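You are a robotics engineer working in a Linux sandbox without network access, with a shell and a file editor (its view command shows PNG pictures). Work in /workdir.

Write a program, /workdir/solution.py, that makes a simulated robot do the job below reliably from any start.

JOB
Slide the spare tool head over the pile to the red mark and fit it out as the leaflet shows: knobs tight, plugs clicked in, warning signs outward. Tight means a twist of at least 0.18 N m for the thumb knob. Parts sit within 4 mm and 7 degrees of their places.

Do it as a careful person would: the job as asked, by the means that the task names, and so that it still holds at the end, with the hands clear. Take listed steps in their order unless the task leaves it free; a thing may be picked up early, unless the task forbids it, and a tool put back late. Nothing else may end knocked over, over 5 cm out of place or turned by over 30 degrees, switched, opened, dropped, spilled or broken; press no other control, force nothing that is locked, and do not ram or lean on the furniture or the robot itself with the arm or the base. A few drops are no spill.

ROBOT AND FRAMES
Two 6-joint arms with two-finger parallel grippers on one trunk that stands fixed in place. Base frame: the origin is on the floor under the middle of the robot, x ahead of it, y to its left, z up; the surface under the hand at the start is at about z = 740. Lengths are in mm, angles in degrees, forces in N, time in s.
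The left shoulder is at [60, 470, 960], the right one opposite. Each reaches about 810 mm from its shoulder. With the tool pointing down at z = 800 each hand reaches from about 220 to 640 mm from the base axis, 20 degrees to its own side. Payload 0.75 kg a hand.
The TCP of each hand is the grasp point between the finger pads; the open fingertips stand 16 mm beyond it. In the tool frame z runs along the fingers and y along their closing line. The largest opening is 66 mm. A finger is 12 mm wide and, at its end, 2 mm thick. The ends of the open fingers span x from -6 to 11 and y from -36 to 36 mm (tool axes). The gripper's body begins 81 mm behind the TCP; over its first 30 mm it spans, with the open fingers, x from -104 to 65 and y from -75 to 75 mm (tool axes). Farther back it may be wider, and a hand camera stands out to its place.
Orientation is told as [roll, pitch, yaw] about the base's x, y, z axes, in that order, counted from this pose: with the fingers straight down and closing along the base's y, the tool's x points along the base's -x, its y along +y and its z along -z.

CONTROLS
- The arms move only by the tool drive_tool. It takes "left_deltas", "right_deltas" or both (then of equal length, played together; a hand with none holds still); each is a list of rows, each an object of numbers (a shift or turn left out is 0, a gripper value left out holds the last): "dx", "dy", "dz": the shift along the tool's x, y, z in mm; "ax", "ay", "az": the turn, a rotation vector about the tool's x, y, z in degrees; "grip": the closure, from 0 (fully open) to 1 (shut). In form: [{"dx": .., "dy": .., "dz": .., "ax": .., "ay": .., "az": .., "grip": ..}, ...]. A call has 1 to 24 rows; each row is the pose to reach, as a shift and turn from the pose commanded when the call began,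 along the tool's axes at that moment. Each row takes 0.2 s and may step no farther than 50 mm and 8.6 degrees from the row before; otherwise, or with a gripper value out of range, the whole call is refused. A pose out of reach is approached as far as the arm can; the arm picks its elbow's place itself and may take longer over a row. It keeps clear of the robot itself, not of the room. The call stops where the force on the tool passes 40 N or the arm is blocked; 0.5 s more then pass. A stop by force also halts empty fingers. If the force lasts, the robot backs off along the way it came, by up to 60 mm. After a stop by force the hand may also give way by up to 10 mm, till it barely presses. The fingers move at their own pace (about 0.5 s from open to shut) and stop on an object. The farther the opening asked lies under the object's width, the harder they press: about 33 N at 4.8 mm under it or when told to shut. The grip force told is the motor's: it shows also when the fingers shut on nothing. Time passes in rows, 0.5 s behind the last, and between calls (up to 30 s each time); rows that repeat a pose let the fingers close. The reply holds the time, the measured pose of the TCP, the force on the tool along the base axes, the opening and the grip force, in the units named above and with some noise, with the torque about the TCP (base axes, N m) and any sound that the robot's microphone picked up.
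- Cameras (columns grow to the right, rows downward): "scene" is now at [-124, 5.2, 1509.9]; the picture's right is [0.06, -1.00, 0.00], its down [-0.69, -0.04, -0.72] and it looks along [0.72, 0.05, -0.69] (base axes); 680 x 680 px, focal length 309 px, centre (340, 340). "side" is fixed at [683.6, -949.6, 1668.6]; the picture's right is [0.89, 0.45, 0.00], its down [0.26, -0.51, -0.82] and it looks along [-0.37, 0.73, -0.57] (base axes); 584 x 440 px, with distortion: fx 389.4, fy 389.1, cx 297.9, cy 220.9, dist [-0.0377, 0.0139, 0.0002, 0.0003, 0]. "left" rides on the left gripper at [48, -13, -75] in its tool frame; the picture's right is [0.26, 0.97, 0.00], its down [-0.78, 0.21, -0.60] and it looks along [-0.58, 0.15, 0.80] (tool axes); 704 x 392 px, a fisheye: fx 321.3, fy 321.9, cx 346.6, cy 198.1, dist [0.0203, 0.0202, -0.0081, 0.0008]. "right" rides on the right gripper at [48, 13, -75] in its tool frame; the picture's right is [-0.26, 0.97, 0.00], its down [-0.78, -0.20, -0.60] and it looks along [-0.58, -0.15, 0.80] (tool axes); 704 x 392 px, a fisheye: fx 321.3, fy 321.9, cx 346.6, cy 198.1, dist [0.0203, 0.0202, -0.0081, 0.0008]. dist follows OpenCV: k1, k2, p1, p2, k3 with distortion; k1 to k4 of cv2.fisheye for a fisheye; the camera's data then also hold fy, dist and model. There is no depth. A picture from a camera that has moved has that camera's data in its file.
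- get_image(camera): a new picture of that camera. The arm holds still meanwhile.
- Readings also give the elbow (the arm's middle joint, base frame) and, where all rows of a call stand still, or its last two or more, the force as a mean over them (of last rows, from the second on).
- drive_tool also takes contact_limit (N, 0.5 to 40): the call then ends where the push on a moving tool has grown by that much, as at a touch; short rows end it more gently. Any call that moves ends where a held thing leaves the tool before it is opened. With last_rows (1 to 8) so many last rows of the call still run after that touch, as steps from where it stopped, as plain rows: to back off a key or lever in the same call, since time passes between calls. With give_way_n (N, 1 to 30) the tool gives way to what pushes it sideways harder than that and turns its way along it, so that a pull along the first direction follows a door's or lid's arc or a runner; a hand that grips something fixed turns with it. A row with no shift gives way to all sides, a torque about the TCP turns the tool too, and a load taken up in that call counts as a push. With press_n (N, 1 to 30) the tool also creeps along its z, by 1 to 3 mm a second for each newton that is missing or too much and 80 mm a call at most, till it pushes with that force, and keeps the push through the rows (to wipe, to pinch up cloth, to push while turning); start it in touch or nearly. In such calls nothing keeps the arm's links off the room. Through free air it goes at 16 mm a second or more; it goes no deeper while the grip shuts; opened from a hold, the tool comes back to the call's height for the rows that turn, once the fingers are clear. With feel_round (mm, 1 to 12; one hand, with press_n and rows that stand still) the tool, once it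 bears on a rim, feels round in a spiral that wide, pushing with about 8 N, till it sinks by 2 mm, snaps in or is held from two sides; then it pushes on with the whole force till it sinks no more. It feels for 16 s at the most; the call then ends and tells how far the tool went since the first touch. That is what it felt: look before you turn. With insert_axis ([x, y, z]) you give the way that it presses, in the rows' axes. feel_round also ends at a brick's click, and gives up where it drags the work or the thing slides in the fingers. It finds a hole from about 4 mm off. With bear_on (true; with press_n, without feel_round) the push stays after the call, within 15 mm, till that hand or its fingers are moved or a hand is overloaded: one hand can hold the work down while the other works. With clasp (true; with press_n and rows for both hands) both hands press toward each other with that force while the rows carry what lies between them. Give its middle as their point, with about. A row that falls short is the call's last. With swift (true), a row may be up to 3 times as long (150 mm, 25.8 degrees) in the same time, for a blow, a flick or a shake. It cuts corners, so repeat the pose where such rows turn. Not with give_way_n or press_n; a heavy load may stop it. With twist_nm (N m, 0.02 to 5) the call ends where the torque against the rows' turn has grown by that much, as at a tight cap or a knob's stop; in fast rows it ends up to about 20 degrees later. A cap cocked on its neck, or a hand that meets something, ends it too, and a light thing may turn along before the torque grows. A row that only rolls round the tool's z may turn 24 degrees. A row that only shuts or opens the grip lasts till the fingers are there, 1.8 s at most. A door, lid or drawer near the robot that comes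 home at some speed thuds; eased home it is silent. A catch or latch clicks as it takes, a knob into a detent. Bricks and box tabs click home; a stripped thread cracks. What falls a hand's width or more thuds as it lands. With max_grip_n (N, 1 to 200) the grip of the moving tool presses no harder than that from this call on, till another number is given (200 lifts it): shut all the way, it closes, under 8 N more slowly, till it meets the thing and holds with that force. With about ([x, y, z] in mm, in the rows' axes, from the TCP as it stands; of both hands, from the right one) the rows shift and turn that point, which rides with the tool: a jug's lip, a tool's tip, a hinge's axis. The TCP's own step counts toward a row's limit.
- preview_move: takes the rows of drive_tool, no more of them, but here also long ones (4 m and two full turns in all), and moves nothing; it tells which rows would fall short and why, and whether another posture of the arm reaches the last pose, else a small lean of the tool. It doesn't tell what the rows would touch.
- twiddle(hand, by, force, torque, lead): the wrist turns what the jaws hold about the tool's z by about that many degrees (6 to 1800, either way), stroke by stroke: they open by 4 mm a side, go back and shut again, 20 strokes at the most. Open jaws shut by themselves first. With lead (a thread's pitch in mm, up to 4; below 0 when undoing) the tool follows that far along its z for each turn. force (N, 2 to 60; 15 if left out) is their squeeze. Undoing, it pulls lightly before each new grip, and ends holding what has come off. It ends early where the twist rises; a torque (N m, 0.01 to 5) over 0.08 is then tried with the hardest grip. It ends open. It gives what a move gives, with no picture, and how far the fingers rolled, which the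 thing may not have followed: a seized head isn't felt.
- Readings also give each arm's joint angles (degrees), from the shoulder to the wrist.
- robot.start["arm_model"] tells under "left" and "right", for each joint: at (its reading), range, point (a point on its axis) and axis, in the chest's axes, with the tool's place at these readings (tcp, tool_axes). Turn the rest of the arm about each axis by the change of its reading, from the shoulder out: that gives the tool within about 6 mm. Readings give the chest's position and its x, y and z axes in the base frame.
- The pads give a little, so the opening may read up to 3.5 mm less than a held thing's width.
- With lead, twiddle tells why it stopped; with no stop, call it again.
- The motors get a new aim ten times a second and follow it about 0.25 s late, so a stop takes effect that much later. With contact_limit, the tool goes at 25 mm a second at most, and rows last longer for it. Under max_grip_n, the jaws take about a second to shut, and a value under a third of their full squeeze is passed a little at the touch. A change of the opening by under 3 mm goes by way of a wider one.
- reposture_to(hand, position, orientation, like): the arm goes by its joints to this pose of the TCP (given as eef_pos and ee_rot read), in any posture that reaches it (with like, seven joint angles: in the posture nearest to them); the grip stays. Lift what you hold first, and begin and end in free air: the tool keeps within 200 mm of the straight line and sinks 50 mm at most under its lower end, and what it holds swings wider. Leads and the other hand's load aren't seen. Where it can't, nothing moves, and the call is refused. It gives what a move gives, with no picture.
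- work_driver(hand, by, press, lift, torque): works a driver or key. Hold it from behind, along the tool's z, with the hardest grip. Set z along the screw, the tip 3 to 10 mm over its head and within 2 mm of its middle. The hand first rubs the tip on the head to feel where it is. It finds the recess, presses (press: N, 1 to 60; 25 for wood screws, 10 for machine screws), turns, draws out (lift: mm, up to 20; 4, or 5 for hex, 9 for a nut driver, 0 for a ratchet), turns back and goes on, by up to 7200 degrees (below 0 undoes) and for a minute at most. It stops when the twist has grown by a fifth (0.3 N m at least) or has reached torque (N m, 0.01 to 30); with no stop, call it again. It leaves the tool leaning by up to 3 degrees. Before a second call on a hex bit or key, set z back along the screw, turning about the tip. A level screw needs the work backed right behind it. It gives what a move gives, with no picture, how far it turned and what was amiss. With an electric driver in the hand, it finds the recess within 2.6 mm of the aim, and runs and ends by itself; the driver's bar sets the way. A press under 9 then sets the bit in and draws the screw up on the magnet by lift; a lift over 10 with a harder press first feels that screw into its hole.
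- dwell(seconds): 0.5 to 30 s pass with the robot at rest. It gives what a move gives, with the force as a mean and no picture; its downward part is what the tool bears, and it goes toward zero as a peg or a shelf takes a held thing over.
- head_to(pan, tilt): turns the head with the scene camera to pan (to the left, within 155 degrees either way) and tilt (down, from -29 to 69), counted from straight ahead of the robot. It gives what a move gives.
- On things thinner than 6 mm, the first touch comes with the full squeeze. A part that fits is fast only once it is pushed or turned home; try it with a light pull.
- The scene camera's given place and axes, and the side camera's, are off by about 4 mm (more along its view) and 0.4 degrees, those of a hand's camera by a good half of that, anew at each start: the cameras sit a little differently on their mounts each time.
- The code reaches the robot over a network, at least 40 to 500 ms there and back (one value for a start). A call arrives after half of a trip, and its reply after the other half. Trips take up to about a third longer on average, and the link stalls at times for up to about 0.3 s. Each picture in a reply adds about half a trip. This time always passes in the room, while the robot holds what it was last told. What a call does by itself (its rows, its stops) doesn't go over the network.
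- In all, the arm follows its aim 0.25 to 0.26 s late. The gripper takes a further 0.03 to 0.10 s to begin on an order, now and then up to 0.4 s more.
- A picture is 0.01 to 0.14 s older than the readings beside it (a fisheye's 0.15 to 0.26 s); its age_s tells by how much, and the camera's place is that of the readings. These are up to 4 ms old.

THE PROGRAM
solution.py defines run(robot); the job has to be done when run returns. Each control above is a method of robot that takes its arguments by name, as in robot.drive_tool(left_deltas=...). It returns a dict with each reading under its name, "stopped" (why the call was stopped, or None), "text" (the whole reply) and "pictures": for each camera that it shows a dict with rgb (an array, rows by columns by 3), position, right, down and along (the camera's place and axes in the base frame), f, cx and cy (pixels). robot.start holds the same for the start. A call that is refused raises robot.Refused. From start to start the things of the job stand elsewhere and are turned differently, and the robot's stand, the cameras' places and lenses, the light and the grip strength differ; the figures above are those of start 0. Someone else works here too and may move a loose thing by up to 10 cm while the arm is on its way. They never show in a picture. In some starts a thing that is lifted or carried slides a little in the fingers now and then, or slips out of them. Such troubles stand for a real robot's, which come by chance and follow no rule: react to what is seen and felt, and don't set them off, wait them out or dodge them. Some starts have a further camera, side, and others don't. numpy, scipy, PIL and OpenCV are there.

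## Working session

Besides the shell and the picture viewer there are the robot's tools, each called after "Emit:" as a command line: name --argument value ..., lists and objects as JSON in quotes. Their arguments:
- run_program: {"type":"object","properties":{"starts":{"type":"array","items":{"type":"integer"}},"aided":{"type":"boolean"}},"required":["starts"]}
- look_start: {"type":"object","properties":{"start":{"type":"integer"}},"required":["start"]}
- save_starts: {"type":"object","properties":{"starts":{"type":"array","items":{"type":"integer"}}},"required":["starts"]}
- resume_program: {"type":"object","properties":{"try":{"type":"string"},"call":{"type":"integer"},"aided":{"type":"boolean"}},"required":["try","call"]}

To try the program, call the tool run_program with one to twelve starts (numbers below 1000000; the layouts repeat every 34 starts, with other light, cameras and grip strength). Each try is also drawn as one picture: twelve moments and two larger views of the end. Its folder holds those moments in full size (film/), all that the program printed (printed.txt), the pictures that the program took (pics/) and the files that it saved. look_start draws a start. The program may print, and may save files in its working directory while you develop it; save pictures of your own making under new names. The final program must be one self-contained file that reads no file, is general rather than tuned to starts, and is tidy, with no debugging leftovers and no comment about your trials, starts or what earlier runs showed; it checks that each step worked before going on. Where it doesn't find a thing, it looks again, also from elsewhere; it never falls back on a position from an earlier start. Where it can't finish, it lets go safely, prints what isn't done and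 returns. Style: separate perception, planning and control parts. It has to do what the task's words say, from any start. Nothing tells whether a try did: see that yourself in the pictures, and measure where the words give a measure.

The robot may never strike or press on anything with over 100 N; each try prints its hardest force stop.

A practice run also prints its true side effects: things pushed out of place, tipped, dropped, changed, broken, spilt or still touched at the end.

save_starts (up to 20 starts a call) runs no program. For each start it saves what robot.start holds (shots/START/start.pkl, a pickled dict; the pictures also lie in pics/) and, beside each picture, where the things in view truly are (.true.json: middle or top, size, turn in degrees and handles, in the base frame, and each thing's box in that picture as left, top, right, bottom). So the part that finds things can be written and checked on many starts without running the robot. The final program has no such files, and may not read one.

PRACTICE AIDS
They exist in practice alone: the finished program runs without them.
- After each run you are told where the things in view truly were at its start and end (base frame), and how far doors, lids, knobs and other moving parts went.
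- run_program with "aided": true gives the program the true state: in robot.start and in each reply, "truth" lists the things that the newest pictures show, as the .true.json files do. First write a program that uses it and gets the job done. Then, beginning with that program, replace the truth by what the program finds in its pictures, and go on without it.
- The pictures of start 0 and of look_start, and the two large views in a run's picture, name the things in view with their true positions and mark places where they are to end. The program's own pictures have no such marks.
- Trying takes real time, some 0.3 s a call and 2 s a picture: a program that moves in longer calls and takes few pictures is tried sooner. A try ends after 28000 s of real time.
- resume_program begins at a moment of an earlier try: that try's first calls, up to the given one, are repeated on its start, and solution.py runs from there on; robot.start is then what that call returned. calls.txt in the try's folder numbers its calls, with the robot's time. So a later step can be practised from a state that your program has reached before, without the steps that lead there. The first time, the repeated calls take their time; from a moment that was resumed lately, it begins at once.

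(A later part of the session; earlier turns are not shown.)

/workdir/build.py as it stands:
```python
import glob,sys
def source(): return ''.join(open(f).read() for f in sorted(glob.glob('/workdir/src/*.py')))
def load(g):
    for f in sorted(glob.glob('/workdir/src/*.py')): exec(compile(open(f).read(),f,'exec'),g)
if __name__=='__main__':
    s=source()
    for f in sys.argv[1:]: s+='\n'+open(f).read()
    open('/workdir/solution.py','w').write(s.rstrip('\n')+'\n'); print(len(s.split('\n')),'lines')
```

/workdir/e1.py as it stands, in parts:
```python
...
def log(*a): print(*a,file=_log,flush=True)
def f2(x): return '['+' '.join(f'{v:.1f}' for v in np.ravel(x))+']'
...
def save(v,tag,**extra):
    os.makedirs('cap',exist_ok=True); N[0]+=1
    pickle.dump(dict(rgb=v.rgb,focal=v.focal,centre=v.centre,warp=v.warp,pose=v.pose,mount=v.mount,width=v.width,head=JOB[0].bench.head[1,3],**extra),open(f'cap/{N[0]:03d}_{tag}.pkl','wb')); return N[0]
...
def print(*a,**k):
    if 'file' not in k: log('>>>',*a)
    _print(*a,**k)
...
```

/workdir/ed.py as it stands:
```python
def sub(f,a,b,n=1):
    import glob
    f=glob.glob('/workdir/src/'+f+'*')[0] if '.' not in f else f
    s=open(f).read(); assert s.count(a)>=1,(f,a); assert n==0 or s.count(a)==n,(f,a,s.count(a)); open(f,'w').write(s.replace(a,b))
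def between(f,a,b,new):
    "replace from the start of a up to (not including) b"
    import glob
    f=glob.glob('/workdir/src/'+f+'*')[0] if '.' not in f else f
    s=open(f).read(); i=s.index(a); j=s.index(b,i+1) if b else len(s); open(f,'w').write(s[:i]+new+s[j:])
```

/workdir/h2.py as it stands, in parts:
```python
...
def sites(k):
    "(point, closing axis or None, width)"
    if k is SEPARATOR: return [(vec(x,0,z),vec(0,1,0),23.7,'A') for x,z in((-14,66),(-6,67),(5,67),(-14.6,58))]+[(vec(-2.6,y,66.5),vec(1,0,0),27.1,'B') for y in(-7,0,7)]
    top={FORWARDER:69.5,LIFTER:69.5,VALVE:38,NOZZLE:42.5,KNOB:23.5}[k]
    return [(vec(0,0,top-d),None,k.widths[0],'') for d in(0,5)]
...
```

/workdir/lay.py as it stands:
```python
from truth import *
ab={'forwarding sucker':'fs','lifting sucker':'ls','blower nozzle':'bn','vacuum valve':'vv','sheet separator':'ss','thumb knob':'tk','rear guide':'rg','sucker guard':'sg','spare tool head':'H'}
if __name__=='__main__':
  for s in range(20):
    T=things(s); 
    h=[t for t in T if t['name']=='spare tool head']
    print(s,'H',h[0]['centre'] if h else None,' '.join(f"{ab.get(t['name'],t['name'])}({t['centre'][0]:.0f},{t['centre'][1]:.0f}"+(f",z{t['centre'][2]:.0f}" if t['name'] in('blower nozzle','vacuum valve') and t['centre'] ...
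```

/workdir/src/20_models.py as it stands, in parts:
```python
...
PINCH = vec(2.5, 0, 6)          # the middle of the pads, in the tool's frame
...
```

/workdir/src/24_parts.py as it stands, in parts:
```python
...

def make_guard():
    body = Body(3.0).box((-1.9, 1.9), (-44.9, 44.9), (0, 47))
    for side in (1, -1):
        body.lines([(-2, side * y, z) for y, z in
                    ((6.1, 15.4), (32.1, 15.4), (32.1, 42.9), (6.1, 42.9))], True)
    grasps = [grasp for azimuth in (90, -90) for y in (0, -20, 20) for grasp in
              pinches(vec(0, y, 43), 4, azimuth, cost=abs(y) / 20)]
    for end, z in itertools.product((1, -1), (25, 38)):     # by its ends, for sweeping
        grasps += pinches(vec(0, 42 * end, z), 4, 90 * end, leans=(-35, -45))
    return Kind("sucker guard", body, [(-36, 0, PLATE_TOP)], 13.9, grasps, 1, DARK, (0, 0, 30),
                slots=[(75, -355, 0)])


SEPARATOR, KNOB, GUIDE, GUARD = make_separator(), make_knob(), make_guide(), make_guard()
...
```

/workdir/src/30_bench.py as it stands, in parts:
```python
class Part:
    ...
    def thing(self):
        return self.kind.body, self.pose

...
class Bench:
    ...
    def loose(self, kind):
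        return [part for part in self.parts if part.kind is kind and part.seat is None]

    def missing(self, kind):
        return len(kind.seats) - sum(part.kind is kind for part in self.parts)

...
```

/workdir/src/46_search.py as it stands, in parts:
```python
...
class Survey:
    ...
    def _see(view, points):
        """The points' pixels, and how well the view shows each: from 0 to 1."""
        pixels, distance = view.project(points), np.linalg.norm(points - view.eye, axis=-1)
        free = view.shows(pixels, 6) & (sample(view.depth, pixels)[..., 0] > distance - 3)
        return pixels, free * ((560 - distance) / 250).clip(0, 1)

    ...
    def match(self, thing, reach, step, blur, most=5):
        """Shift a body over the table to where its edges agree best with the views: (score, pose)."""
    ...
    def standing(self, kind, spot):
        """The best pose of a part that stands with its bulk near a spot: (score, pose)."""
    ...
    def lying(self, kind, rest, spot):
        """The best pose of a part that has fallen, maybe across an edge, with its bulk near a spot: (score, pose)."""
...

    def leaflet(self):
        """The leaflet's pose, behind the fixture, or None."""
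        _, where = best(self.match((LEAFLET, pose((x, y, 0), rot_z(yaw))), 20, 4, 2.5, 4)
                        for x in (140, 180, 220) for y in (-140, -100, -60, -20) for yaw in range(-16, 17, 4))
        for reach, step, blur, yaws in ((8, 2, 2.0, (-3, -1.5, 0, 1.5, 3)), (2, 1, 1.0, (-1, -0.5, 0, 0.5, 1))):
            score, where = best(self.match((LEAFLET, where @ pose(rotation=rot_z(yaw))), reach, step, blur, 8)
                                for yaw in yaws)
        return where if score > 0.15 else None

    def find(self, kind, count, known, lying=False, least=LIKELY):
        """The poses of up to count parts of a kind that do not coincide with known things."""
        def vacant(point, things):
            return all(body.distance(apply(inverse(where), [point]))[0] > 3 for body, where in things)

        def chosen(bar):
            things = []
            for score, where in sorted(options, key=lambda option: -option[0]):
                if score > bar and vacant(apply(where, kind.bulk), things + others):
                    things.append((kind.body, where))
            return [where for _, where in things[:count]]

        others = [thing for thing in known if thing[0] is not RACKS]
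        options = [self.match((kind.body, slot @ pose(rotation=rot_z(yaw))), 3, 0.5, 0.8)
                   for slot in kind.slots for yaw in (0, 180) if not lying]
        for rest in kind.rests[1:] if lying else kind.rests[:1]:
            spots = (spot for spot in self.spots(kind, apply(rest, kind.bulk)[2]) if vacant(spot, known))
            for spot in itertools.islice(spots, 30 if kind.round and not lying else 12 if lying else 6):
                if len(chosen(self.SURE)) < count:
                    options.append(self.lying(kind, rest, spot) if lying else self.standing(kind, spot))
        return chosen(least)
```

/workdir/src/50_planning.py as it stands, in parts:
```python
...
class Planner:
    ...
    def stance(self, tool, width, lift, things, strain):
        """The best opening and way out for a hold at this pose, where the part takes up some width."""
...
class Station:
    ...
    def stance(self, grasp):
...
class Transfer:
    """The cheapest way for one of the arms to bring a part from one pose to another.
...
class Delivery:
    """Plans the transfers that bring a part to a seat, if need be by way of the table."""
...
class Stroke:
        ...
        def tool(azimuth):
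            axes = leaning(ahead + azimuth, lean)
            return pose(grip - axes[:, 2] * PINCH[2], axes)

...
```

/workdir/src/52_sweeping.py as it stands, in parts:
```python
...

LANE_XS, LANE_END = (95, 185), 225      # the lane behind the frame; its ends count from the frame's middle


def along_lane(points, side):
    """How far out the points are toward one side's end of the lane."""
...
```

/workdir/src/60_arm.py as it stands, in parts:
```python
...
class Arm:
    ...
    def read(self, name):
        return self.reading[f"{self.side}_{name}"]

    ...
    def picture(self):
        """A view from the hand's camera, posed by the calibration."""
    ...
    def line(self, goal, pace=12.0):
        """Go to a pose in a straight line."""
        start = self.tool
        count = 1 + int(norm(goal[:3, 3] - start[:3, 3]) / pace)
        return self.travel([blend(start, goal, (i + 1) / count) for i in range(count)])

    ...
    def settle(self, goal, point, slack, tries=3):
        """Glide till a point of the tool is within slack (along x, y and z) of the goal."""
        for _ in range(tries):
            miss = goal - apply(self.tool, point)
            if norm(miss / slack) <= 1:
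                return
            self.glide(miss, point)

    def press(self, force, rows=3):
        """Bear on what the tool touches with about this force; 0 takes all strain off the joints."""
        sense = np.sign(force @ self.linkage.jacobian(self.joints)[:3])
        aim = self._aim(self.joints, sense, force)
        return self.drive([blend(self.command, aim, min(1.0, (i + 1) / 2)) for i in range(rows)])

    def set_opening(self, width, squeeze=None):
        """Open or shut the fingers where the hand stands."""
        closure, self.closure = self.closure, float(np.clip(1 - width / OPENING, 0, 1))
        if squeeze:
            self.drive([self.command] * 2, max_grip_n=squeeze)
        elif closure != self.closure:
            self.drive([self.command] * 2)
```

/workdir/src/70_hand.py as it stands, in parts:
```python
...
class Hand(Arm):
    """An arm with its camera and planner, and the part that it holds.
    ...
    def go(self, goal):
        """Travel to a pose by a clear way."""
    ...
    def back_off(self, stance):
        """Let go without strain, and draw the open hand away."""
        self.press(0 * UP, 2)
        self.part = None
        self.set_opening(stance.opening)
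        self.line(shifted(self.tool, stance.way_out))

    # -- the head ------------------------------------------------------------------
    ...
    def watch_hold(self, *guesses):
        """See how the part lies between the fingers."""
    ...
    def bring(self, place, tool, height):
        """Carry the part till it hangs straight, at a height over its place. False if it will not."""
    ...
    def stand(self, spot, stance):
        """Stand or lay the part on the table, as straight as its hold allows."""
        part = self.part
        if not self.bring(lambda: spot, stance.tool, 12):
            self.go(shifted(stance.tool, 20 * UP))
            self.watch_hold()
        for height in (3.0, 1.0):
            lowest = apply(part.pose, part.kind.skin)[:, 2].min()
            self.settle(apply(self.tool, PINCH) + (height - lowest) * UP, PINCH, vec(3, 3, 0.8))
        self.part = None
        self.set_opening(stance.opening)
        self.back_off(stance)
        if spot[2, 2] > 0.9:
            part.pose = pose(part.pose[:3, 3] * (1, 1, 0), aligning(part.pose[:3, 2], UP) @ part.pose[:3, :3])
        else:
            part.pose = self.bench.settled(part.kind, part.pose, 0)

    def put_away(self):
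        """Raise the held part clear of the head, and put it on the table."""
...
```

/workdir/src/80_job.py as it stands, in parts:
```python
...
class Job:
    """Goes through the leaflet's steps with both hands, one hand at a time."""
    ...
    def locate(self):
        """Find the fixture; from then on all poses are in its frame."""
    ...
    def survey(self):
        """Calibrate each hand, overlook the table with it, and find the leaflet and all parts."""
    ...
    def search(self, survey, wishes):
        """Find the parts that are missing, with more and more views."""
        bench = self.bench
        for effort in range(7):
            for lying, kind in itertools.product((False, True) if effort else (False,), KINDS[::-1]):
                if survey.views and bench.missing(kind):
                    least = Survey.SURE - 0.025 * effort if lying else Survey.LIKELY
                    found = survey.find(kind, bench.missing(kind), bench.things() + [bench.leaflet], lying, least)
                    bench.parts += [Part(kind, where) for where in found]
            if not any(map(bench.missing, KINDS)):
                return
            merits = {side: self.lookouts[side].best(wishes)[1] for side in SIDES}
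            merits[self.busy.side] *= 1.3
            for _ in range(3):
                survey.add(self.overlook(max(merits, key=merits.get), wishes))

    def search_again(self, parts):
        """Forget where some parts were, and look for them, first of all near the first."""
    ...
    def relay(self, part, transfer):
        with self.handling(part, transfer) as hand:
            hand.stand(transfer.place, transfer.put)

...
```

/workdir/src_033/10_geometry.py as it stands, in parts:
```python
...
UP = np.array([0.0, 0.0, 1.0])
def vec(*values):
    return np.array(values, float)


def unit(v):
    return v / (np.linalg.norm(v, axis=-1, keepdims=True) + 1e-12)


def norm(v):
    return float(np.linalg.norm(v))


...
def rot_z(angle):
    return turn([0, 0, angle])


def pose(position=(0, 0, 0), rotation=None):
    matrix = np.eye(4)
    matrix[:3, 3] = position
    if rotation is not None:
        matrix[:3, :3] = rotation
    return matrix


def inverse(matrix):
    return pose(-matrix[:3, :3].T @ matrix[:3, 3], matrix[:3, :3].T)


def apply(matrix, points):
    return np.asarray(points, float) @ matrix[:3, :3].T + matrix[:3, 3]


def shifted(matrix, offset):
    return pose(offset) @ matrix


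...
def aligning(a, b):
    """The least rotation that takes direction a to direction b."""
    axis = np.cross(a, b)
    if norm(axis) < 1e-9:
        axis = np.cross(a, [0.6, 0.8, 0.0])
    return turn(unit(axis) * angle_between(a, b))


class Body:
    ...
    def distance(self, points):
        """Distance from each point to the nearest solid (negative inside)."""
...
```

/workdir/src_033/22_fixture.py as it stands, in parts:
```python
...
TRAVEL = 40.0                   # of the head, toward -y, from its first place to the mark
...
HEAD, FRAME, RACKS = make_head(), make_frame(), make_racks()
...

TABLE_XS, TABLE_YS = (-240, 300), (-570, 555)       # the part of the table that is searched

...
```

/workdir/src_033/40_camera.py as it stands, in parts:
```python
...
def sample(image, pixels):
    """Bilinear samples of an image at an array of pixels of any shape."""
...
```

```bash
cd /workdir; cat > /tmp/e.py <<'EOF'
from ed import *
sub('70','''        """Stand or lay the part on the table, as straight as its hold allows."""''','''        """Stand or lay the part on the table, as straight as its hold allows.

        The fingers first open just a little, so that it cannot topple while it comes to rest.
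        """''')
sub('70','''        for height in (3.0, 1.0):''','''        for height in (3.0, 0.3):''')
sub('70','''        self.part = None
        self.set_opening(stance.opening)
        self.back_off(stance)
        if spot''','''        self.part = None
        self.set_opening(min(self.width + 4.5, stance.opening))
        self.back_off(stance)
        if spot''')
# lane constants
sub('52','''LANE_XS, LANE_END = (95, 185), 225      # the lane behind the frame; its ends count from the frame's middle


''','''
''')
sub('22','''TABLE_XS, TABLE_YS =''','''LANE_XS, LANE_END = (95, 185), 225      # the lane behind the frame; its ends count from the frame's middle
TABLE_XS, TABLE_YS =''')
sub('24','''def make_guard():''','''# Points on the guard's front: on its two warning signs, and on the bare plate about them.
SIGNS = vec(*[(-2.1, side * y, z) for side in (1, -1) for y in range(9, 30, 5) for z in (18, 23, 29, 35, 40)])
MARGIN = vec(*[(-2.1, y, z) for y in (-38.5, 0, 38.5) for z in (18, 23, 29, 35, 40)],
             *[(-2.1, y, z) for y in range(-30, 31, 10) for z in (5, 11)])


def make_guard():''')
sub('46','''    def leaflet(self):''','''    def signs(self, where):
        """How much the views speak for, or against, the guard's signs being where this pose has them."""
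        evidence = 0.0
        for view in self.views:
            facing = unit(where[:3, 3] - view.eye) @ where[:3, 0]
            patches = [self._see(view, apply(where, points)) for points in (SIGNS, MARGIN)]
            if facing > 0 and all(weights.any() for _, weights in patches):
                sign, bare = (np.average(sample(view.tone, pixels).mean(1), weights=weights)
                              for pixels, weights in patches)
                evidence += facing * patches[0][1].mean() * (sign - bare - 0.3)
        return evidence

    def leaflet(self):''')
between('46','    def find(',None,'''    def find(self, kind, count, known, lying=False, least=LIKELY, in_shade=False):
        """The poses of up to count parts of a kind that do not coincide with known things.

        in_shade: the lane behind the frame, where colours tell little, is searched by edges alone.
        """
        def vacant(point, things):
            return all(body.distance(apply(inverse(where), [point]))[0] > 3 for body, where in things)

        def chosen(bar):
            things = []
            for score, where in sorted(options, key=lambda option: -option[0]):
                if score > bar and vacant(apply(where, kind.bulk), things + others):
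                    things.append((kind.body, where))
            return [where for _, where in things[:count]]

        others = [thing for thing in known if thing[0] is not RACKS]
        options = [self.match((kind.body, slot), 3, 0.5, 0.8) for slot in kind.slots if not lying]
        for rest in kind.rests[1:] if lying else kind.rests[:1]:
            height = apply(rest, kind.bulk)[2]
            spots = (spot for spot in self.spots(kind, height) if vacant(spot, known))
            spots = list(itertools.islice(spots, 30 if kind.round and not lying else 12 if lying else 6))
            if in_shade and kind.round and not lying:
                spots += [vec(x, y - TRAVEL / 2, height) for x in range(LANE_XS[0] + 20, LANE_XS[1], 20)
                          for y in range(-LANE_END, LANE_END, 20)]
            for spot in spots:
                if len(chosen(self.SURE)) < count:
                    options.append(self.lying(kind, rest, spot) if lying else self.standing(kind, spot))
        if kind is GUARD:
            return [max(where, where @ pose(rotation=rot_z(180)), key=self.signs) for where in chosen(least)]
        return chosen(least)
''')
sub('80','''                    found = survey.find(kind, bench.missing(kind), bench.things() + [bench.leaflet], lying, least)
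''','''                    known = bench.things() + [bench.leaflet]
                    found = survey.find(kind, bench.missing(kind), known, lying, least, in_shade=effort > 1)
''')
EOF
python /tmp/e.py; sed -n 1,12p src/52*
cat > e4.py <<'EOF'
import random
def _work(j):
    j.locate(); j.survey(); rnd=random.Random(int(j.bench.base[1,3]))
    for kind,n in ((GUARD,7),(GUIDE,5)):
        for i in range(n):
            if j.busy.part: j.busy.put_away()
            if j.unsure: j.search_again(j.unsure); j.unsure=[]
            if not j.bench.loose(kind): break
            p=j.bench.loose(kind)[-1]; D=Delivery(j.planners,p); spots=list(D.spots(False)); rnd.shuffle(spots)
            side=i%2==0
            for sp in spots[:80]:
                if abs(apply(inverse(j.bench.base),sp[0].tools[0,0][:3,3])[1])>170: continue
                if kind is GUARD and i%3:
                    for st in D.start: st.costs=st.costs+20*(np.abs(GUARD.sites[:,1])<30)
                t=Transfer(D.start[side:side+1],sp[side:side+1])
                if t.cost<12: break
            else: log('no plan'); continue
            try: j.relay(p,t)
            except Trouble as e:
                print('trouble',e); j.unsure=[p]; continue
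            h=j.busy; h.picture(); c=[(apply(j.bench.base,np.array(t['centre'],float)),t['tilt']) for t in h.robot.last['truth'] if t['name']==kind.name]
            c=min(c,key=lambda c:norm(c[0]-p.middle),default=None)
            log('>>> STOOD',h.side,t.grasp,c and (c[0].round().tolist(),c[1]))
            if c and c[1]>20: break
Job.work=_work
EOF
python build.py e1.py e4.py
```

```text
# =============================================================================
# Planning: sweeping a part out from behind the frame, where no finger gets at it
# =============================================================================


def along_lane(points, side):
    """How far out the points are toward one side's end of the lane."""
    return (points[..., 1] + TRAVEL / 2) * outward(side)


2854 lines
```

Emit:
run_program --starts '[4,11,19,7]' --aided true

```text
start 4: the program ran to its end; ended at 208 s after 124 calls; force stops 0; side effects: none; picture: runs/038_start4/film.png
truly, at the start (base frame, mm): lifting sucker middle [325.0, 169.0, 777.0], turned 121.0 degrees; forwarding sucker middle [659.0, 39.0, 777.0], turned 74.0 degrees; sheet separator middle [422.0, -469.0, 774.0], turned 170.0 degrees; rear guide middle [545.0, -340.0, 777.0], turned -90.0 degrees; lifting sucker middle [366.0, 325.0, 777.0], turned 28.0 degrees; forwarding sucker middle [670.0, 148.0, 777.0], turned -146.0 degrees; sheet separator middle [450.0, -267.0, 774.0], turned -22.0 degrees; rear guide middle [545.0, -430.0, 777.0], turned -90.0 degrees; sucker guard middle [615.0, -385.0, 764.0], turned -90.0 degrees; blower nozzle middle [376.0, 122.0, 763.0], turned 40.0 degrees; thumb knob middle [516.0, -578.0, 754.0], turned -115.0 degrees; blower nozzle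 middle [401.0, 161.0, 763.0], turned 145.0 degrees; thumb knob middle [379.0, -306.0, 754.0], turned 89.0 degrees; vacuum valve middle [450.0, 179.0, 761.0], turned 6.0 degrees; spare tool head middle [539.0, -29.0, 836.0], slid to 0.0 (shut 0.0, open 40.0)
truly, at the end (base frame, mm): lifting sucker middle [325.0, 169.0, 777.0], turned 121.0 degrees; forwarding sucker middle [659.0, 39.0, 777.0], turned 74.0 degrees; sheet separator middle [422.0, -469.0, 774.0], turned 170.0 degrees; rear guide middle [545.0, -340.0, 777.0], turned -90.0 degrees; lifting sucker middle [366.0, 325.0, 777.0], turned 28.0 degrees; forwarding sucker middle [670.0, 148.0, 777.0], turned -146.0 degrees; sheet separator middle [450.0, -267.0, 774.0], turned -22.0 degrees; rear guide middle [332.0, -68.0, 752.0], turned -156.0 degrees; sucker guard middle [408.0, -33.0, 742.0], turned -89.0 degrees; thumb knob middle [516.0, -578.0, 754.0], turned -115.0 degrees; thumb knob middle [379.0, -306.0, 754.0], turned 89.0 degrees; vacuum valve middle [450.0, 179.0, 761.0], turned 6.0 degrees
truly, parts that move: spare tool head slides from 0 (shut) to 40 (open) mm: 0 at the start, 0 to 0 on the way, 0 at the end
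Not done: the head is not at the mark; 2 x sheet separator not fitted; 2 x thumb knob not fitted; 2 x lifting sucker not fitted; 2 x forwarding sucker not fitted; 1 x vacuum valve not fitted; 2 x blower nozzle not fitted; 1 x sucker guard not fitted; 2 x rear guide not fitted.

start 11: the program ran to its end; ended at 422 s after 266 calls; force stops 1, the hardest at 40 N; side effects: none; picture: runs/038_start11/film.png
truly, at the start (base frame, mm): lifting sucker middle [434.0, 166.0, 777.0], turned -51.0 degrees; forwarding sucker middle [421.0, 265.0, 777.0], turned 34.0 degrees; sheet separator middle [418.0, 2.0, 774.0], turned -51.0 degrees; rear guide middle [595.0, -240.0, 777.0], turned -90.0 degrees; lifting sucker middle [739.0, 266.0, 777.0], turned 140.0 degrees; forwarding sucker middle [622.0, 498.0, 777.0], turned -127.0 degrees; sheet separator middle [452.0, -328.0, 774.0], turned -72.0 degrees; rear guide middle [595.0, -330.0, 777.0], turned -90.0 degrees; sucker guard middle [665.0, -285.0, 764.0], turned -90.0 degrees; blower nozzle middle [750.0, 507.0, 763.0], turned -124.0 degrees; thumb knob middle [474.0, -189.0, 754.0], turned -96.0 degrees; blower nozzle middle [730.0, 169.0, 763.0], turned 168.0 degrees; thumb knob middle [545.0, -348.0, 754.0], turned -160.0 degrees; vacuum valve middle [587.0, 263.0, 761.0], turned -146.0 degrees; spare tool head middle [589.0, 71.0, 836.0], slid to 0.0 (shut 0.0, open 40.0)
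truly, at the end (base frame, mm): lifting sucker middle [434.0, 166.0, 777.0], turned -51.0 degrees; forwarding sucker middle [421.0, 265.0, 777.0], turned 34.0 degrees; sheet separator middle [418.0, 2.0, 774.0], turned -51.0 degrees; rear guide middle [417.0, -85.0, 777.0], turned -90.0 degrees; lifting sucker middle [739.0, 266.0, 777.0], turned 140.0 degrees; forwarding sucker middle [622.0, 498.0, 777.0], turned -127.0 degrees; sheet separator middle [452.0, -328.0, 774.0], turned -72.0 degrees; rear guide middle [595.0, -330.0, 777.0], turned -90.0 degrees; sucker guard middle [451.0, 94.0, 742.0], turned -57.0 degrees; blower nozzle middle [750.0, 507.0, 763.0], turned -124.0 degrees; thumb knob middle [474.0, -189.0, 754.0], turned -96.0 degrees; blower nozzle middle [730.0, 169.0, 763.0], turned 168.0 degrees; thumb knob middle [545.0, -348.0, 754.0], turned -160.0 degrees
truly, parts that move: spare tool head slides from 0 (shut) to 40 (open) mm: 0 at the start, 0 to 0 on the way, 0 at the end
trouble the right hand was stopped on its way
Not done: the head is not at the mark; 2 x sheet separator not fitted; 2 x thumb knob not fitted; 2 x lifting sucker not fitted; 2 x forwarding sucker not fitted; 1 x vacuum valve not fitted; 2 x blower nozzle not fitted; 1 x sucker guard not fitted; 2 x rear guide not fitted.

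start 19: the program ran to its end; ended at 562 s after 314 calls; force stops 0; side effects: none; picture: runs/038_start19/film.png
truly, at the start (base frame, mm): lifting sucker middle [335.0, -117.0, 777.0], turned 171.0 degrees; forwarding sucker middle [501.0, 128.0, 777.0], turned -165.0 degrees; sheet separator middle [621.0, -290.0, 774.0], turned 33.0 degrees; rear guide middle [495.0, -390.0, 777.0], turned -90.0 degrees; lifting sucker middle [291.0, 129.0, 777.0], turned -151.0 degrees; forwarding sucker middle [667.0, 134.0, 777.0], turned 47.0 degrees; sheet separator middle [368.0, -393.0, 774.0], turned -172.0 degrees; rear guide middle [495.0, -480.0, 777.0], turned -90.0 degrees; sucker guard middle [565.0, -435.0, 764.0], turned -90.0 degrees; blower nozzle middle [591.0, 368.0, 763.0], turned 117.0 degrees; thumb knob middle [354.0, -267.0, 754.0], turned 179.0 degrees; blower nozzle middle [281.0, 322.0, 763.0], turned 96.0 degrees; thumb knob middle [457.0, -606.0, 754.0], turned 148.0 degrees; vacuum valve middle [290.0, 230.0, 761.0], turned 141.0 degrees; spare tool head middle [489.0, -79.0, 836.0], slid to 0.0 (shut 0.0, open 40.0)
truly, at the end (base frame, mm): lifting sucker middle [335.0, -117.0, 777.0], turned 171.0 degrees; forwarding sucker middle [501.0, 128.0, 777.0], turned -165.0 degrees; sheet separator middle [621.0, -290.0, 774.0], turned 33.0 degrees; rear guide middle [495.0, -390.0, 777.0], turned -90.0 degrees; lifting sucker middle [291.0, 129.0, 777.0], turned -151.0 degrees; forwarding sucker middle [667.0, 134.0, 777.0], turned 47.0 degrees; sheet separator middle [368.0, -393.0, 774.0], turned -172.0 degrees; rear guide middle [343.0, 90.0, 777.0], turned 0.0 degrees; sucker guard middle [315.0, 7.0, 764.0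], turned -130.0 degrees; blower nozzle middle [591.0, 368.0, 763.0], turned 117.0 degrees; thumb knob middle [354.0, -267.0, 754.0], turned 179.0 degrees; blower nozzle middle [281.0, 322.0, 763.0], turned 96.0 degrees; thumb knob middle [457.0, -606.0, 754.0], turned 148.0 degrees; vacuum valve middle [290.0, 230.0, 761.0], turned 141.0 degrees
truly, parts that move: spare tool head slides from 0 (shut) to 40 (open) mm: 0 at the start, 0 to 0 on the way, 0 at the end
Not done: the head is not at the mark; 2 x sheet separator not fitted; 2 x thumb knob not fitted; 2 x lifting sucker not fitted; 2 x forwarding sucker not fitted; 1 x vacuum valve not fitted; 2 x blower nozzle not fitted; 1 x sucker guard not fitted; 2 x rear guide not fitted.

start 7: the program ran to its end; ended at 193 s after 109 calls; force stops 0; side effects: none; picture: runs/038_start7/film.png
truly, at the start (base frame, mm): lifting sucker middle [489.0, 215.0, 777.0], turned -39.0 degrees; forwarding sucker middle [696.0, 164.0, 777.0], turned 0.0 degrees; sheet separator middle [680.0, -130.0, 774.0], turned 73.0 degrees; rear guide middle [545.0, -290.0, 777.0], turned -90.0 degrees; lifting sucker middle [655.0, 328.0, 777.0], turned -130.0 degrees; forwarding sucker middle [388.0, 65.0, 777.0], turned 170.0 degrees; sheet separator middle [477.0, -479.0, 774.0], turned 169.0 degrees; rear guide middle [545.0, -380.0, 777.0], turned -90.0 degrees; sucker guard middle [615.0, -335.0, 764.0], turned -90.0 degrees; blower nozzle middle [663.0, 425.0, 763.0], turned -41.0 degrees; thumb knob middle [699.0, -195.0, 754.0], turned 16.0 degrees; blower nozzle middle [441.0, 96.0, 763.0], turned 53.0 degrees; thumb knob middle [471.0, -272.0, 754.0], turned 70.0 degrees; vacuum valve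 middle [390.0, 378.0, 761.0], turned -33.0 degrees; spare tool head middle [539.0, 21.0, 836.0], slid to 0.0 (shut 0.0, open 40.0)
truly, at the end (base frame, mm): lifting sucker middle [489.0, 215.0, 777.0], turned -39.0 degrees; forwarding sucker middle [696.0, 164.0, 777.0], turned 0.0 degrees; sheet separator middle [680.0, -130.0, 774.0], turned 73.0 degrees; rear guide middle [545.0, -290.0, 777.0], turned -90.0 degrees; lifting sucker middle [655.0, 328.0, 777.0], turned -130.0 degrees; forwarding sucker middle [388.0, 65.0, 777.0], turned 170.0 degrees; sheet separator middle [477.0, -479.0, 774.0], turned 169.0 degrees; rear guide middle [385.0, 132.0, 747.0], turned -5.0 degrees; sucker guard middle [368.0, -100.0, 742.0], turned 179.0 degrees; blower nozzle middle [663.0, 425.0, 763.0], turned -41.0 degrees; thumb knob middle [699.0, -195.0, 754.0], turned 16.0 degrees; blower nozzle middle [441.0, 96.0, 763.0], turned 53.0 degrees; thumb knob middle [471.0, -272.0, 754.0], turned 70.0 degrees; vacuum valve middle [390.0, 378.0, 761.0], turned -33.0 degrees
truly, parts that move: spare tool head slides from 0 (shut) to 40 (open) mm: 0 at the start, 0 to 0 on the way, 0 at the end
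Not done: the head is not at the mark; 2 x sheet separator not fitted; 2 x thumb knob not fitted; 2 x lifting sucker not fitted; 2 x forwarding sucker not fitted; 1 x vacuum valve not fitted; 2 x blower nozzle not fitted; 1 x sucker guard not fitted; 2 x rear guide not fitted.
```

```bash
cd /workdir; for s in 4 7 11 19; do echo "--- $s"; grep "STOOD\|^==\|>>>\|no plan\|  !" runs/038_start$s/log.txt | cut -c1-130; done; for s in 4 7; do awk '/== searched/{p=1} p' runs/038_start$s/log.txt | cut -c1-130 | tail -n +2| head -24; done
```

```text
--- 4
== searched 32 32 135.8 rg[5 -310 0] rg[6 -400 0] sg[75 -356 0] bn[-139 191 0] bn[-165 152 0] vv[-90 210 0] fs[132 178 0] ls[-216 
== sg 0 right 1 g 7 10/90 10/90 cost 2.0 t 135.8
>>> STOOD right 7 ([-154.0, -10.0, 6.0], 90)
== rg 0 right 1 g 91 10/90 10/0 cost 1.4 t 168.9
>>> STOOD right 91 ([-215.0, -38.0, 17.0], 87)
>>> Not done: the head is not at the mark; 2 x sheet separator not fitted; 2 x thumb knob not fitted; 2 x lifting sucker not fitte
--- 7
== searched 26 26 108.1 rg[5 -310 0] rg[5 -400 0] sg[76 -356 0] bn[-99 76 0] bn[124 406 0] vv[-150 358 0] fs[-152 46 0] fs[156 144
== sg 0 right 1 g 8 20/90 20/0 cost 1.8 t 108.1
>>> STOOD right 8 ([-180.0, -119.0, 2.0], 90)
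== rg 0 right 1 g 31 41/8 40/90 cost 10.7 t 147.2
>>> STOOD right 31 ([-165.0, 113.0, 7.0], 84)
>>> Not done: the head is not at the mark; 2 x sheet separator not fitted; 2 x thumb knob not fitted; 2 x lifting sucker not fitte
--- 11
== searched 26 26 109.8 rg[5 -400 0] rg[5 -310 0] sg[76 -356 0] bn[160 438 0] bn[140 99 0] vv[-3 193 0] fs[-169 196 0] fs[32 429 0
== sg 0 right 1 g 8 28/97 20/0 cost 4.5 t 109.8
   ! right 139.1 ['stopped in row 6 (right hand): the force on the tool passed its limit at 40 N (the readings are from after the 
>>> trouble the right hand was stopped on its way
== searched 3 37 170.4 rg[5 -400 0] rg[5 -310 0] bn[160 438 0] bn[140 99 0] vv[-3 193 0] fs[-169 196 0] fs[32 429 0] ls[-156 96 0]
no plan
== sg 0 right 1 g 132 35/180 35/-180 cost 6.6 t 170.4
>>> STOOD right 132 ([-188.0, 3.0, 20.0], 0)
== sg 0 left 1 g 69 0/180 0/-50 cost 1.9 t 205.3
>>> STOOD left 69 ([-152.0, 22.0, -3.0], 90)
== rg 0 right 1 g 8 20/-0 20/40 cost 1.8 t 249.2
>>> STOOD right 8 ([-161.0, -159.0, 34.0], 0)
== rg 0 left 1 g 94 40/-50 40/-50 cost 2.7 t 282.2
>>> STOOD left 94 ([-162.0, -197.0, 34.0], 0)
== rg 0 right 1 g 8 20/40 20/40 cost 1.6 t 318.2
>>> STOOD right 8 ([-185.0, -236.0, 34.0], 0)
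== rg 0 left 1 g 95 50/-51 50/-90 cost 6.4 t 350.1
>>> STOOD left 95 ([-162.0, -157.0, 34.0], 0)
== rg 0 right 1 g 91 10/90 10/90 cost 1.0 t 384.3
>>> STOOD right 91 ([-186.0, -156.0, 34.0], 0)
>>> Not done: the head is not at the mark; 2 x sheet separator not fitted; 2 x thumb knob not fitted; 2 x lifting sucker not fitte
--- 19
== searched 26 26 123.9 rg[5 -310 0] rg[5 -401 0] sg[76 -356 0] bn[-210 403 0] bn[100 448 0] vv[-200 310 0] fs[12 208 0] fs[178 21
== sg 0 right 1 g 6 0/90 0/-0 cost 1.5 t 123.9
>>> STOOD right 6 ([-185.0, 90.0, 23.0], 0)
no plan
no plan
== sg 0 left 1 g 6 0/0 0/50 cost 1.6 t 167.1
>>> STOOD left 6 ([-187.0, 171.0, 23.0], 0)
== sg 0 right 1 g 132 41/-132 35/-90 cost 10.8 t 212.5
>>> STOOD right 132 ([-183.0, 95.0, 23.0], 0)
== sg 0 left 1 g 128 35/90 35/90 cost 4.7 t 258.8
>>> STOOD left 128 ([-157.0, 128.0, 23.0], 0)
== sg 0 right 1 g 8 20/90 20/50 cost 0.9 t 301.4
>>> STOOD right 8 ([-184.0, 92.0, 23.0], 0)
== rg 0 right 1 g 91 10/-90 10/90 cost 1.3 t 343.4
>>> STOOD right 91 ([-132.0, 52.0, 36.0], 0)
== rg 0 left 1 g 92 20/-90 20/-50 cost 0.5 t 387.6
>>> STOOD left 92 ([-158.0, 51.0, 36.0], 0)
== rg 0 right 1 g 92 20/130 20/50 cost 0.8 t 424.2
>>> STOOD right 92 ([-159.0, 53.0, 36.0], 0)
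== rg 0 left 1 g 92 20/-130 20/-90 cost 1.3 t 465.1
>>> STOOD left 92 ([-161.0, 171.0, 36.0], 0)
== rg 0 right 1 g 94 40/90 40/0 cost 3.2 t 511.8
>>> STOOD right 94 ([-158.0, 176.0, 36.0], 0)
>>> Not done: the head is not at the mark; 2 x sheet separator not fitted; 2 x thumb knob not fitted; 2 x lifting sucker not fitte
== sg 0 right 1 g 7 10/90 10/90 cost 2.0 t 135.8
   [33] pre [-0.4 1.1 0.0 0.0 0.0 -0.2] 0.76 119 cam (0.65, 69)
   [34] pre [-0.2 0.3 0.0 0.0 0.0 0.0] 0.81 141 cam None
   squeeze 5 4.0
   [35] held [-1.0 0.5 -3.0 0.5 -0.4 0.2] 0.88 88 cam None w 2.9
   [36] held [0.1 0.1 -0.4 -0.3 -0.1 -0.0] 0.89 87 cam 0.84 w 2.9
   TRUTH sucker guard [-154.  -10.    6.]
>>> STOOD right 7 ([-154.0, -10.0, 6.0], 90)
== rg 0 right 1 g 91 10/90 10/0 cost 1.4 t 168.9
   [37] pre [-0.9 0.2 0.0 0.0 0.0 0.4] 0.56 97 cam (0.75, 342)
   [38] pre [-0.2 -0.1 0.0 0.0 0.0 0.6] 0.7 99 cam (0.74, 111)
   squeeze 5 17.9
   [39] held [0.2 -0.0 -1.1 0.8 0.5 0.6] 0.54 119 cam None w 17.4
   [40] held [1.1 0.6 -1.1 0.5 -0.6 -0.1] 0.63 116 cam 0.77 w 17.4
   [41] held [0.2 0.2 -0.3 0.1 -0.2 -0.5] 0.63 114 cam 0.77 w 17.4
   TRUTH rear guide [-215.  -38.   17.]
   TRUTH sucker guard [-138.   -4.    6.]
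>>> STOOD right 91 ([-215.0, -38.0, 17.0], 87)
>>> Not done: the head is not at the mark; 2 x sheet separator not fitted; 2 x thumb knob not fitted; 2 x lifting sucker not fitte
real time 150 robot 208.0 MB 373 cpu 30
== sg 0 right 1 g 8 20/90 20/0 cost 1.8 t 108.1
   [27] pre [-0.5 0.7 0.0 0.0 0.0 -0.3] 0.74 111 cam (0.64, 88)
   [28] pre [0.1 0.2 0.0 0.0 0.0 0.3] 0.82 132 cam None
   squeeze 5 3.6
   [29] held [0.1 0.4 0.2 -0.2 0.6 0.1] 0.9 88 cam None w 2.9
   [30] held [-0.2 0.0 -0.7 0.4 -0.9 0.0] 0.89 86 cam 0.68 w 2.9
>>> STOOD right 8 ([-180.0, -119.0, 2.0], 90)
== rg 0 right 1 g 31 41/8 40/90 cost 10.7 t 147.2
   [31] pre [-0.4 0.0 0.0 0.0 0.0 0.6] 0.53 87 cam None
   [32] pre [-0.6 -0.1 0.0 0.0 0.0 -1.3] 0.59 115 cam None
   squeeze 5 27.6
   squeeze 8 27.3
   squeeze 12 27.3
   squeeze 18 26.8
   [33] held [1.1 0.7 0.8 -1.9 -0.1 2.3] 0.55 108 cam None w 25.7
   [34] held [-1.9 -0.4 3.8 -0.2 21.0 0.6] 0.35 82 cam None w 25.7
   [35] held [1.2 0.9 -1.1 3.0 -2.6 0.9] 0.57 115 cam None w 25.7
   [36] held [0.5 0.2 1.8 0.4 1.2 0.3] 0.68 109 cam 0.73 w 25.7
   TRUTH rear guide [-165.  113.    7.]
>>> STOOD right 31 ([-165.0, 113.0, 7.0], 84)
>>> Not done: the head is not at the mark; 2 x sheet separator not fitted; 2 x thumb knob not fitted; 2 x lifting sucker not fitte
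real time 131 robot 192.8 MB 315 cpu 19
```

```bash
cd /workdir; cat >> e4.py <<'EOF'
def peek(h,part,tag):
    v=h.picture(); n=save(v,'peek',kind=part.kind.name,where=part.pose)
    c=[(t['centre'],t['tilt'],t['yaw'],t.get('foot_top_z')) for t in h.robot.last['truth'] if t['name']==part.kind.name]
    c=min(c,key=lambda c:norm(apply(h.bench.base,np.array(c[0],float))-part.middle),default=None)
    log(f'   [{n}] {tag:8s}',c,'believed low',round(apply(part.pose,part.kind.skin)[:,2].min(),1),'tilt',f2(np.degrees(part.pose[2,:2])),'tool',f2(h.tool[:3,3]),h.read('wrist_force'),h.width)
def stand(self, spot, stance):
        part = self.part
        if not self.bring(lambda: spot, stance.tool, 12):
            self.go(shifted(stance.tool, 20 * UP))
            self.watch_hold()
        peek(self,part,'over')
        for height in (3.0, 0.3):
            lowest = apply(part.pose, part.kind.skin)[:, 2].min()
            self.settle(apply(self.tool, PINCH) + (height - lowest) * UP, PINCH, vec(3, 3, 0.8))
            peek(self,part,f'h{height}')
        self.part = None
        self.set_opening(min(self.width + 4.5, stance.opening)); peek(self,part,'caged')
        self.press(0 * UP, 2); peek(self,part,'eased')
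        self.set_opening(stance.opening); peek(self,part,'open')
        self.line(shifted(self.tool, stance.way_out)); peek(self,part,'away')
        part.pose = pose(part.pose[:3, 3] * (1, 1, 0), aligning(part.pose[:3, 2], UP) @ part.pose[:3, :3])
Hand.stand=stand
EOF
sed -i 's/((GUARD,7),(GUIDE,5))/((GUARD,2),(GUIDE,2))/' e4.py; python build.py e1.py e4.py
```

```text
2876 lines
```

Emit:
run_program --starts '[4,7]' --aided true

```text
start 4: the program ran to its end; ended at 249 s after 170 calls; force stops 0; side effects: none; picture: runs/039_start4/film.png
truly, at the start (base frame, mm): lifting sucker middle [325.0, 169.0, 777.0], turned 121.0 degrees; forwarding sucker middle [659.0, 39.0, 777.0], turned 74.0 degrees; sheet separator middle [422.0, -469.0, 774.0], turned 170.0 degrees; rear guide middle [545.0, -340.0, 777.0], turned -90.0 degrees; lifting sucker middle [366.0, 325.0, 777.0], turned 28.0 degrees; forwarding sucker middle [670.0, 148.0, 777.0], turned -146.0 degrees; sheet separator middle [450.0, -267.0, 774.0], turned -22.0 degrees; rear guide middle [545.0, -430.0, 777.0], turned -90.0 degrees; sucker guard middle [615.0, -385.0, 764.0], turned -90.0 degrees; blower nozzle middle [376.0, 122.0, 763.0], turned 40.0 degrees; thumb knob middle [516.0, -578.0, 754.0], turned -115.0 degrees; blower nozzle middle [401.0, 161.0, 763.0], turned 145.0 degrees; thumb knob middle [379.0, -306.0, 754.0], turned 89.0 degrees; vacuum valve middle [450.0, 179.0, 761.0], turned 6.0 degrees; spare tool head middle [539.0, -29.0, 836.0], slid to 0.0 (shut 0.0, open 40.0)
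truly, at the end (base frame, mm): lifting sucker middle [325.0, 169.0, 777.0], turned 121.0 degrees; forwarding sucker middle [659.0, 39.0, 777.0], turned 74.0 degrees; sheet separator middle [422.0, -469.0, 774.0], turned 170.0 degrees; rear guide middle [390.0, -160.0, 777.0], turned 178.0 degrees; lifting sucker middle [366.0, 325.0, 777.0], turned 28.0 degrees; forwarding sucker middle [670.0, 148.0, 777.0], turned -146.0 degrees; sheet separator middle [450.0, -267.0, 774.0], turned -22.0 degrees; rear guide middle [545.0, -430.0, 777.0], turned -90.0 degrees; sucker guard middle [365.0, 0.0, 764.0], turned -180.0 degrees; thumb knob middle [516.0, -578.0, 754.0], turned -115.0 degrees; thumb knob middle [379.0, -306.0, 754.0], turned 89.0 degrees; vacuum valve middle [450.0, 179.0, 761.0], turned 6.0 degrees
truly, parts that move: spare tool head slides from 0 (shut) to 40 (open) mm: 0 at the start, 0 to 0 on the way, 0 at the end
Not done: the head is not at the mark; 2 x sheet separator not fitted; 2 x thumb knob not fitted; 2 x lifting sucker not fitted; 2 x forwarding sucker not fitted; 1 x vacuum valve not fitted; 2 x blower nozzle not fitted; 1 x sucker guard not fitted; 2 x rear guide not fitted.

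start 7: the program ran to its end; ended at 196 s after 123 calls; force stops 0; side effects: none; picture: runs/039_start7/film.png
truly, at the start (base frame, mm): lifting sucker middle [489.0, 215.0, 777.0], turned -39.0 degrees; forwarding sucker middle [696.0, 164.0, 777.0], turned 0.0 degrees; sheet separator middle [680.0, -130.0, 774.0], turned 73.0 degrees; rear guide middle [545.0, -290.0, 777.0], turned -90.0 degrees; lifting sucker middle [655.0, 328.0, 777.0], turned -130.0 degrees; forwarding sucker middle [388.0, 65.0, 777.0], turned 170.0 degrees; sheet separator middle [477.0, -479.0, 774.0], turned 169.0 degrees; rear guide middle [545.0, -380.0, 777.0], turned -90.0 degrees; sucker guard middle [615.0, -335.0, 764.0], turned -90.0 degrees; blower nozzle middle [663.0, 425.0, 763.0], turned -41.0 degrees; thumb knob middle [699.0, -195.0, 754.0], turned 16.0 degrees; blower nozzle middle [441.0, 96.0, 763.0], turned 53.0 degrees; thumb knob middle [471.0, -272.0, 754.0], turned 70.0 degrees; vacuum valve middle [390.0, 378.0, 761.0], turned -33.0 degrees; spare tool head middle [539.0, 21.0, 836.0], slid to 0.0 (shut 0.0, open 40.0)
truly, at the end (base frame, mm): lifting sucker middle [489.0, 215.0, 777.0], turned -39.0 degrees; forwarding sucker middle [696.0, 164.0, 777.0], turned 0.0 degrees; sheet separator middle [680.0, -130.0, 774.0], turned 73.0 degrees; rear guide middle [545.0, -290.0, 777.0], turned -90.0 degrees; lifting sucker middle [655.0, 328.0, 777.0], turned -130.0 degrees; forwarding sucker middle [350.0, 4.0, 756.0], turned 7.0 degrees; sheet separator middle [477.0, -479.0, 774.0], turned 169.0 degrees; rear guide middle [385.0, 102.0, 747.0], turned -2.0 degrees; sucker guard middle [365.0, -78.0, 764.0], turned -130.0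 degrees; blower nozzle middle [663.0, 425.0, 763.0], turned -41.0 degrees; thumb knob middle [699.0, -195.0, 754.0], turned 16.0 degrees; blower nozzle middle [441.0, 96.0, 763.0], turned 53.0 degrees; thumb knob middle [471.0, -272.0, 754.0], turned 70.0 degrees; vacuum valve middle [390.0, 378.0, 761.0], turned -33.0 degrees
truly, parts that move: spare tool head slides from 0 (shut) to 40 (open) mm: 0 at the start, 0 to 0 on the way, 0 at the end
Not done: the head is not at the mark; 2 x sheet separator not fitted; 2 x thumb knob not fitted; 2 x lifting sucker not fitted; 2 x forwarding sucker not fitted; 1 x vacuum valve not fitted; 2 x blower nozzle not fitted; 1 x sucker guard not fitted; 2 x rear guide not fitted.
```

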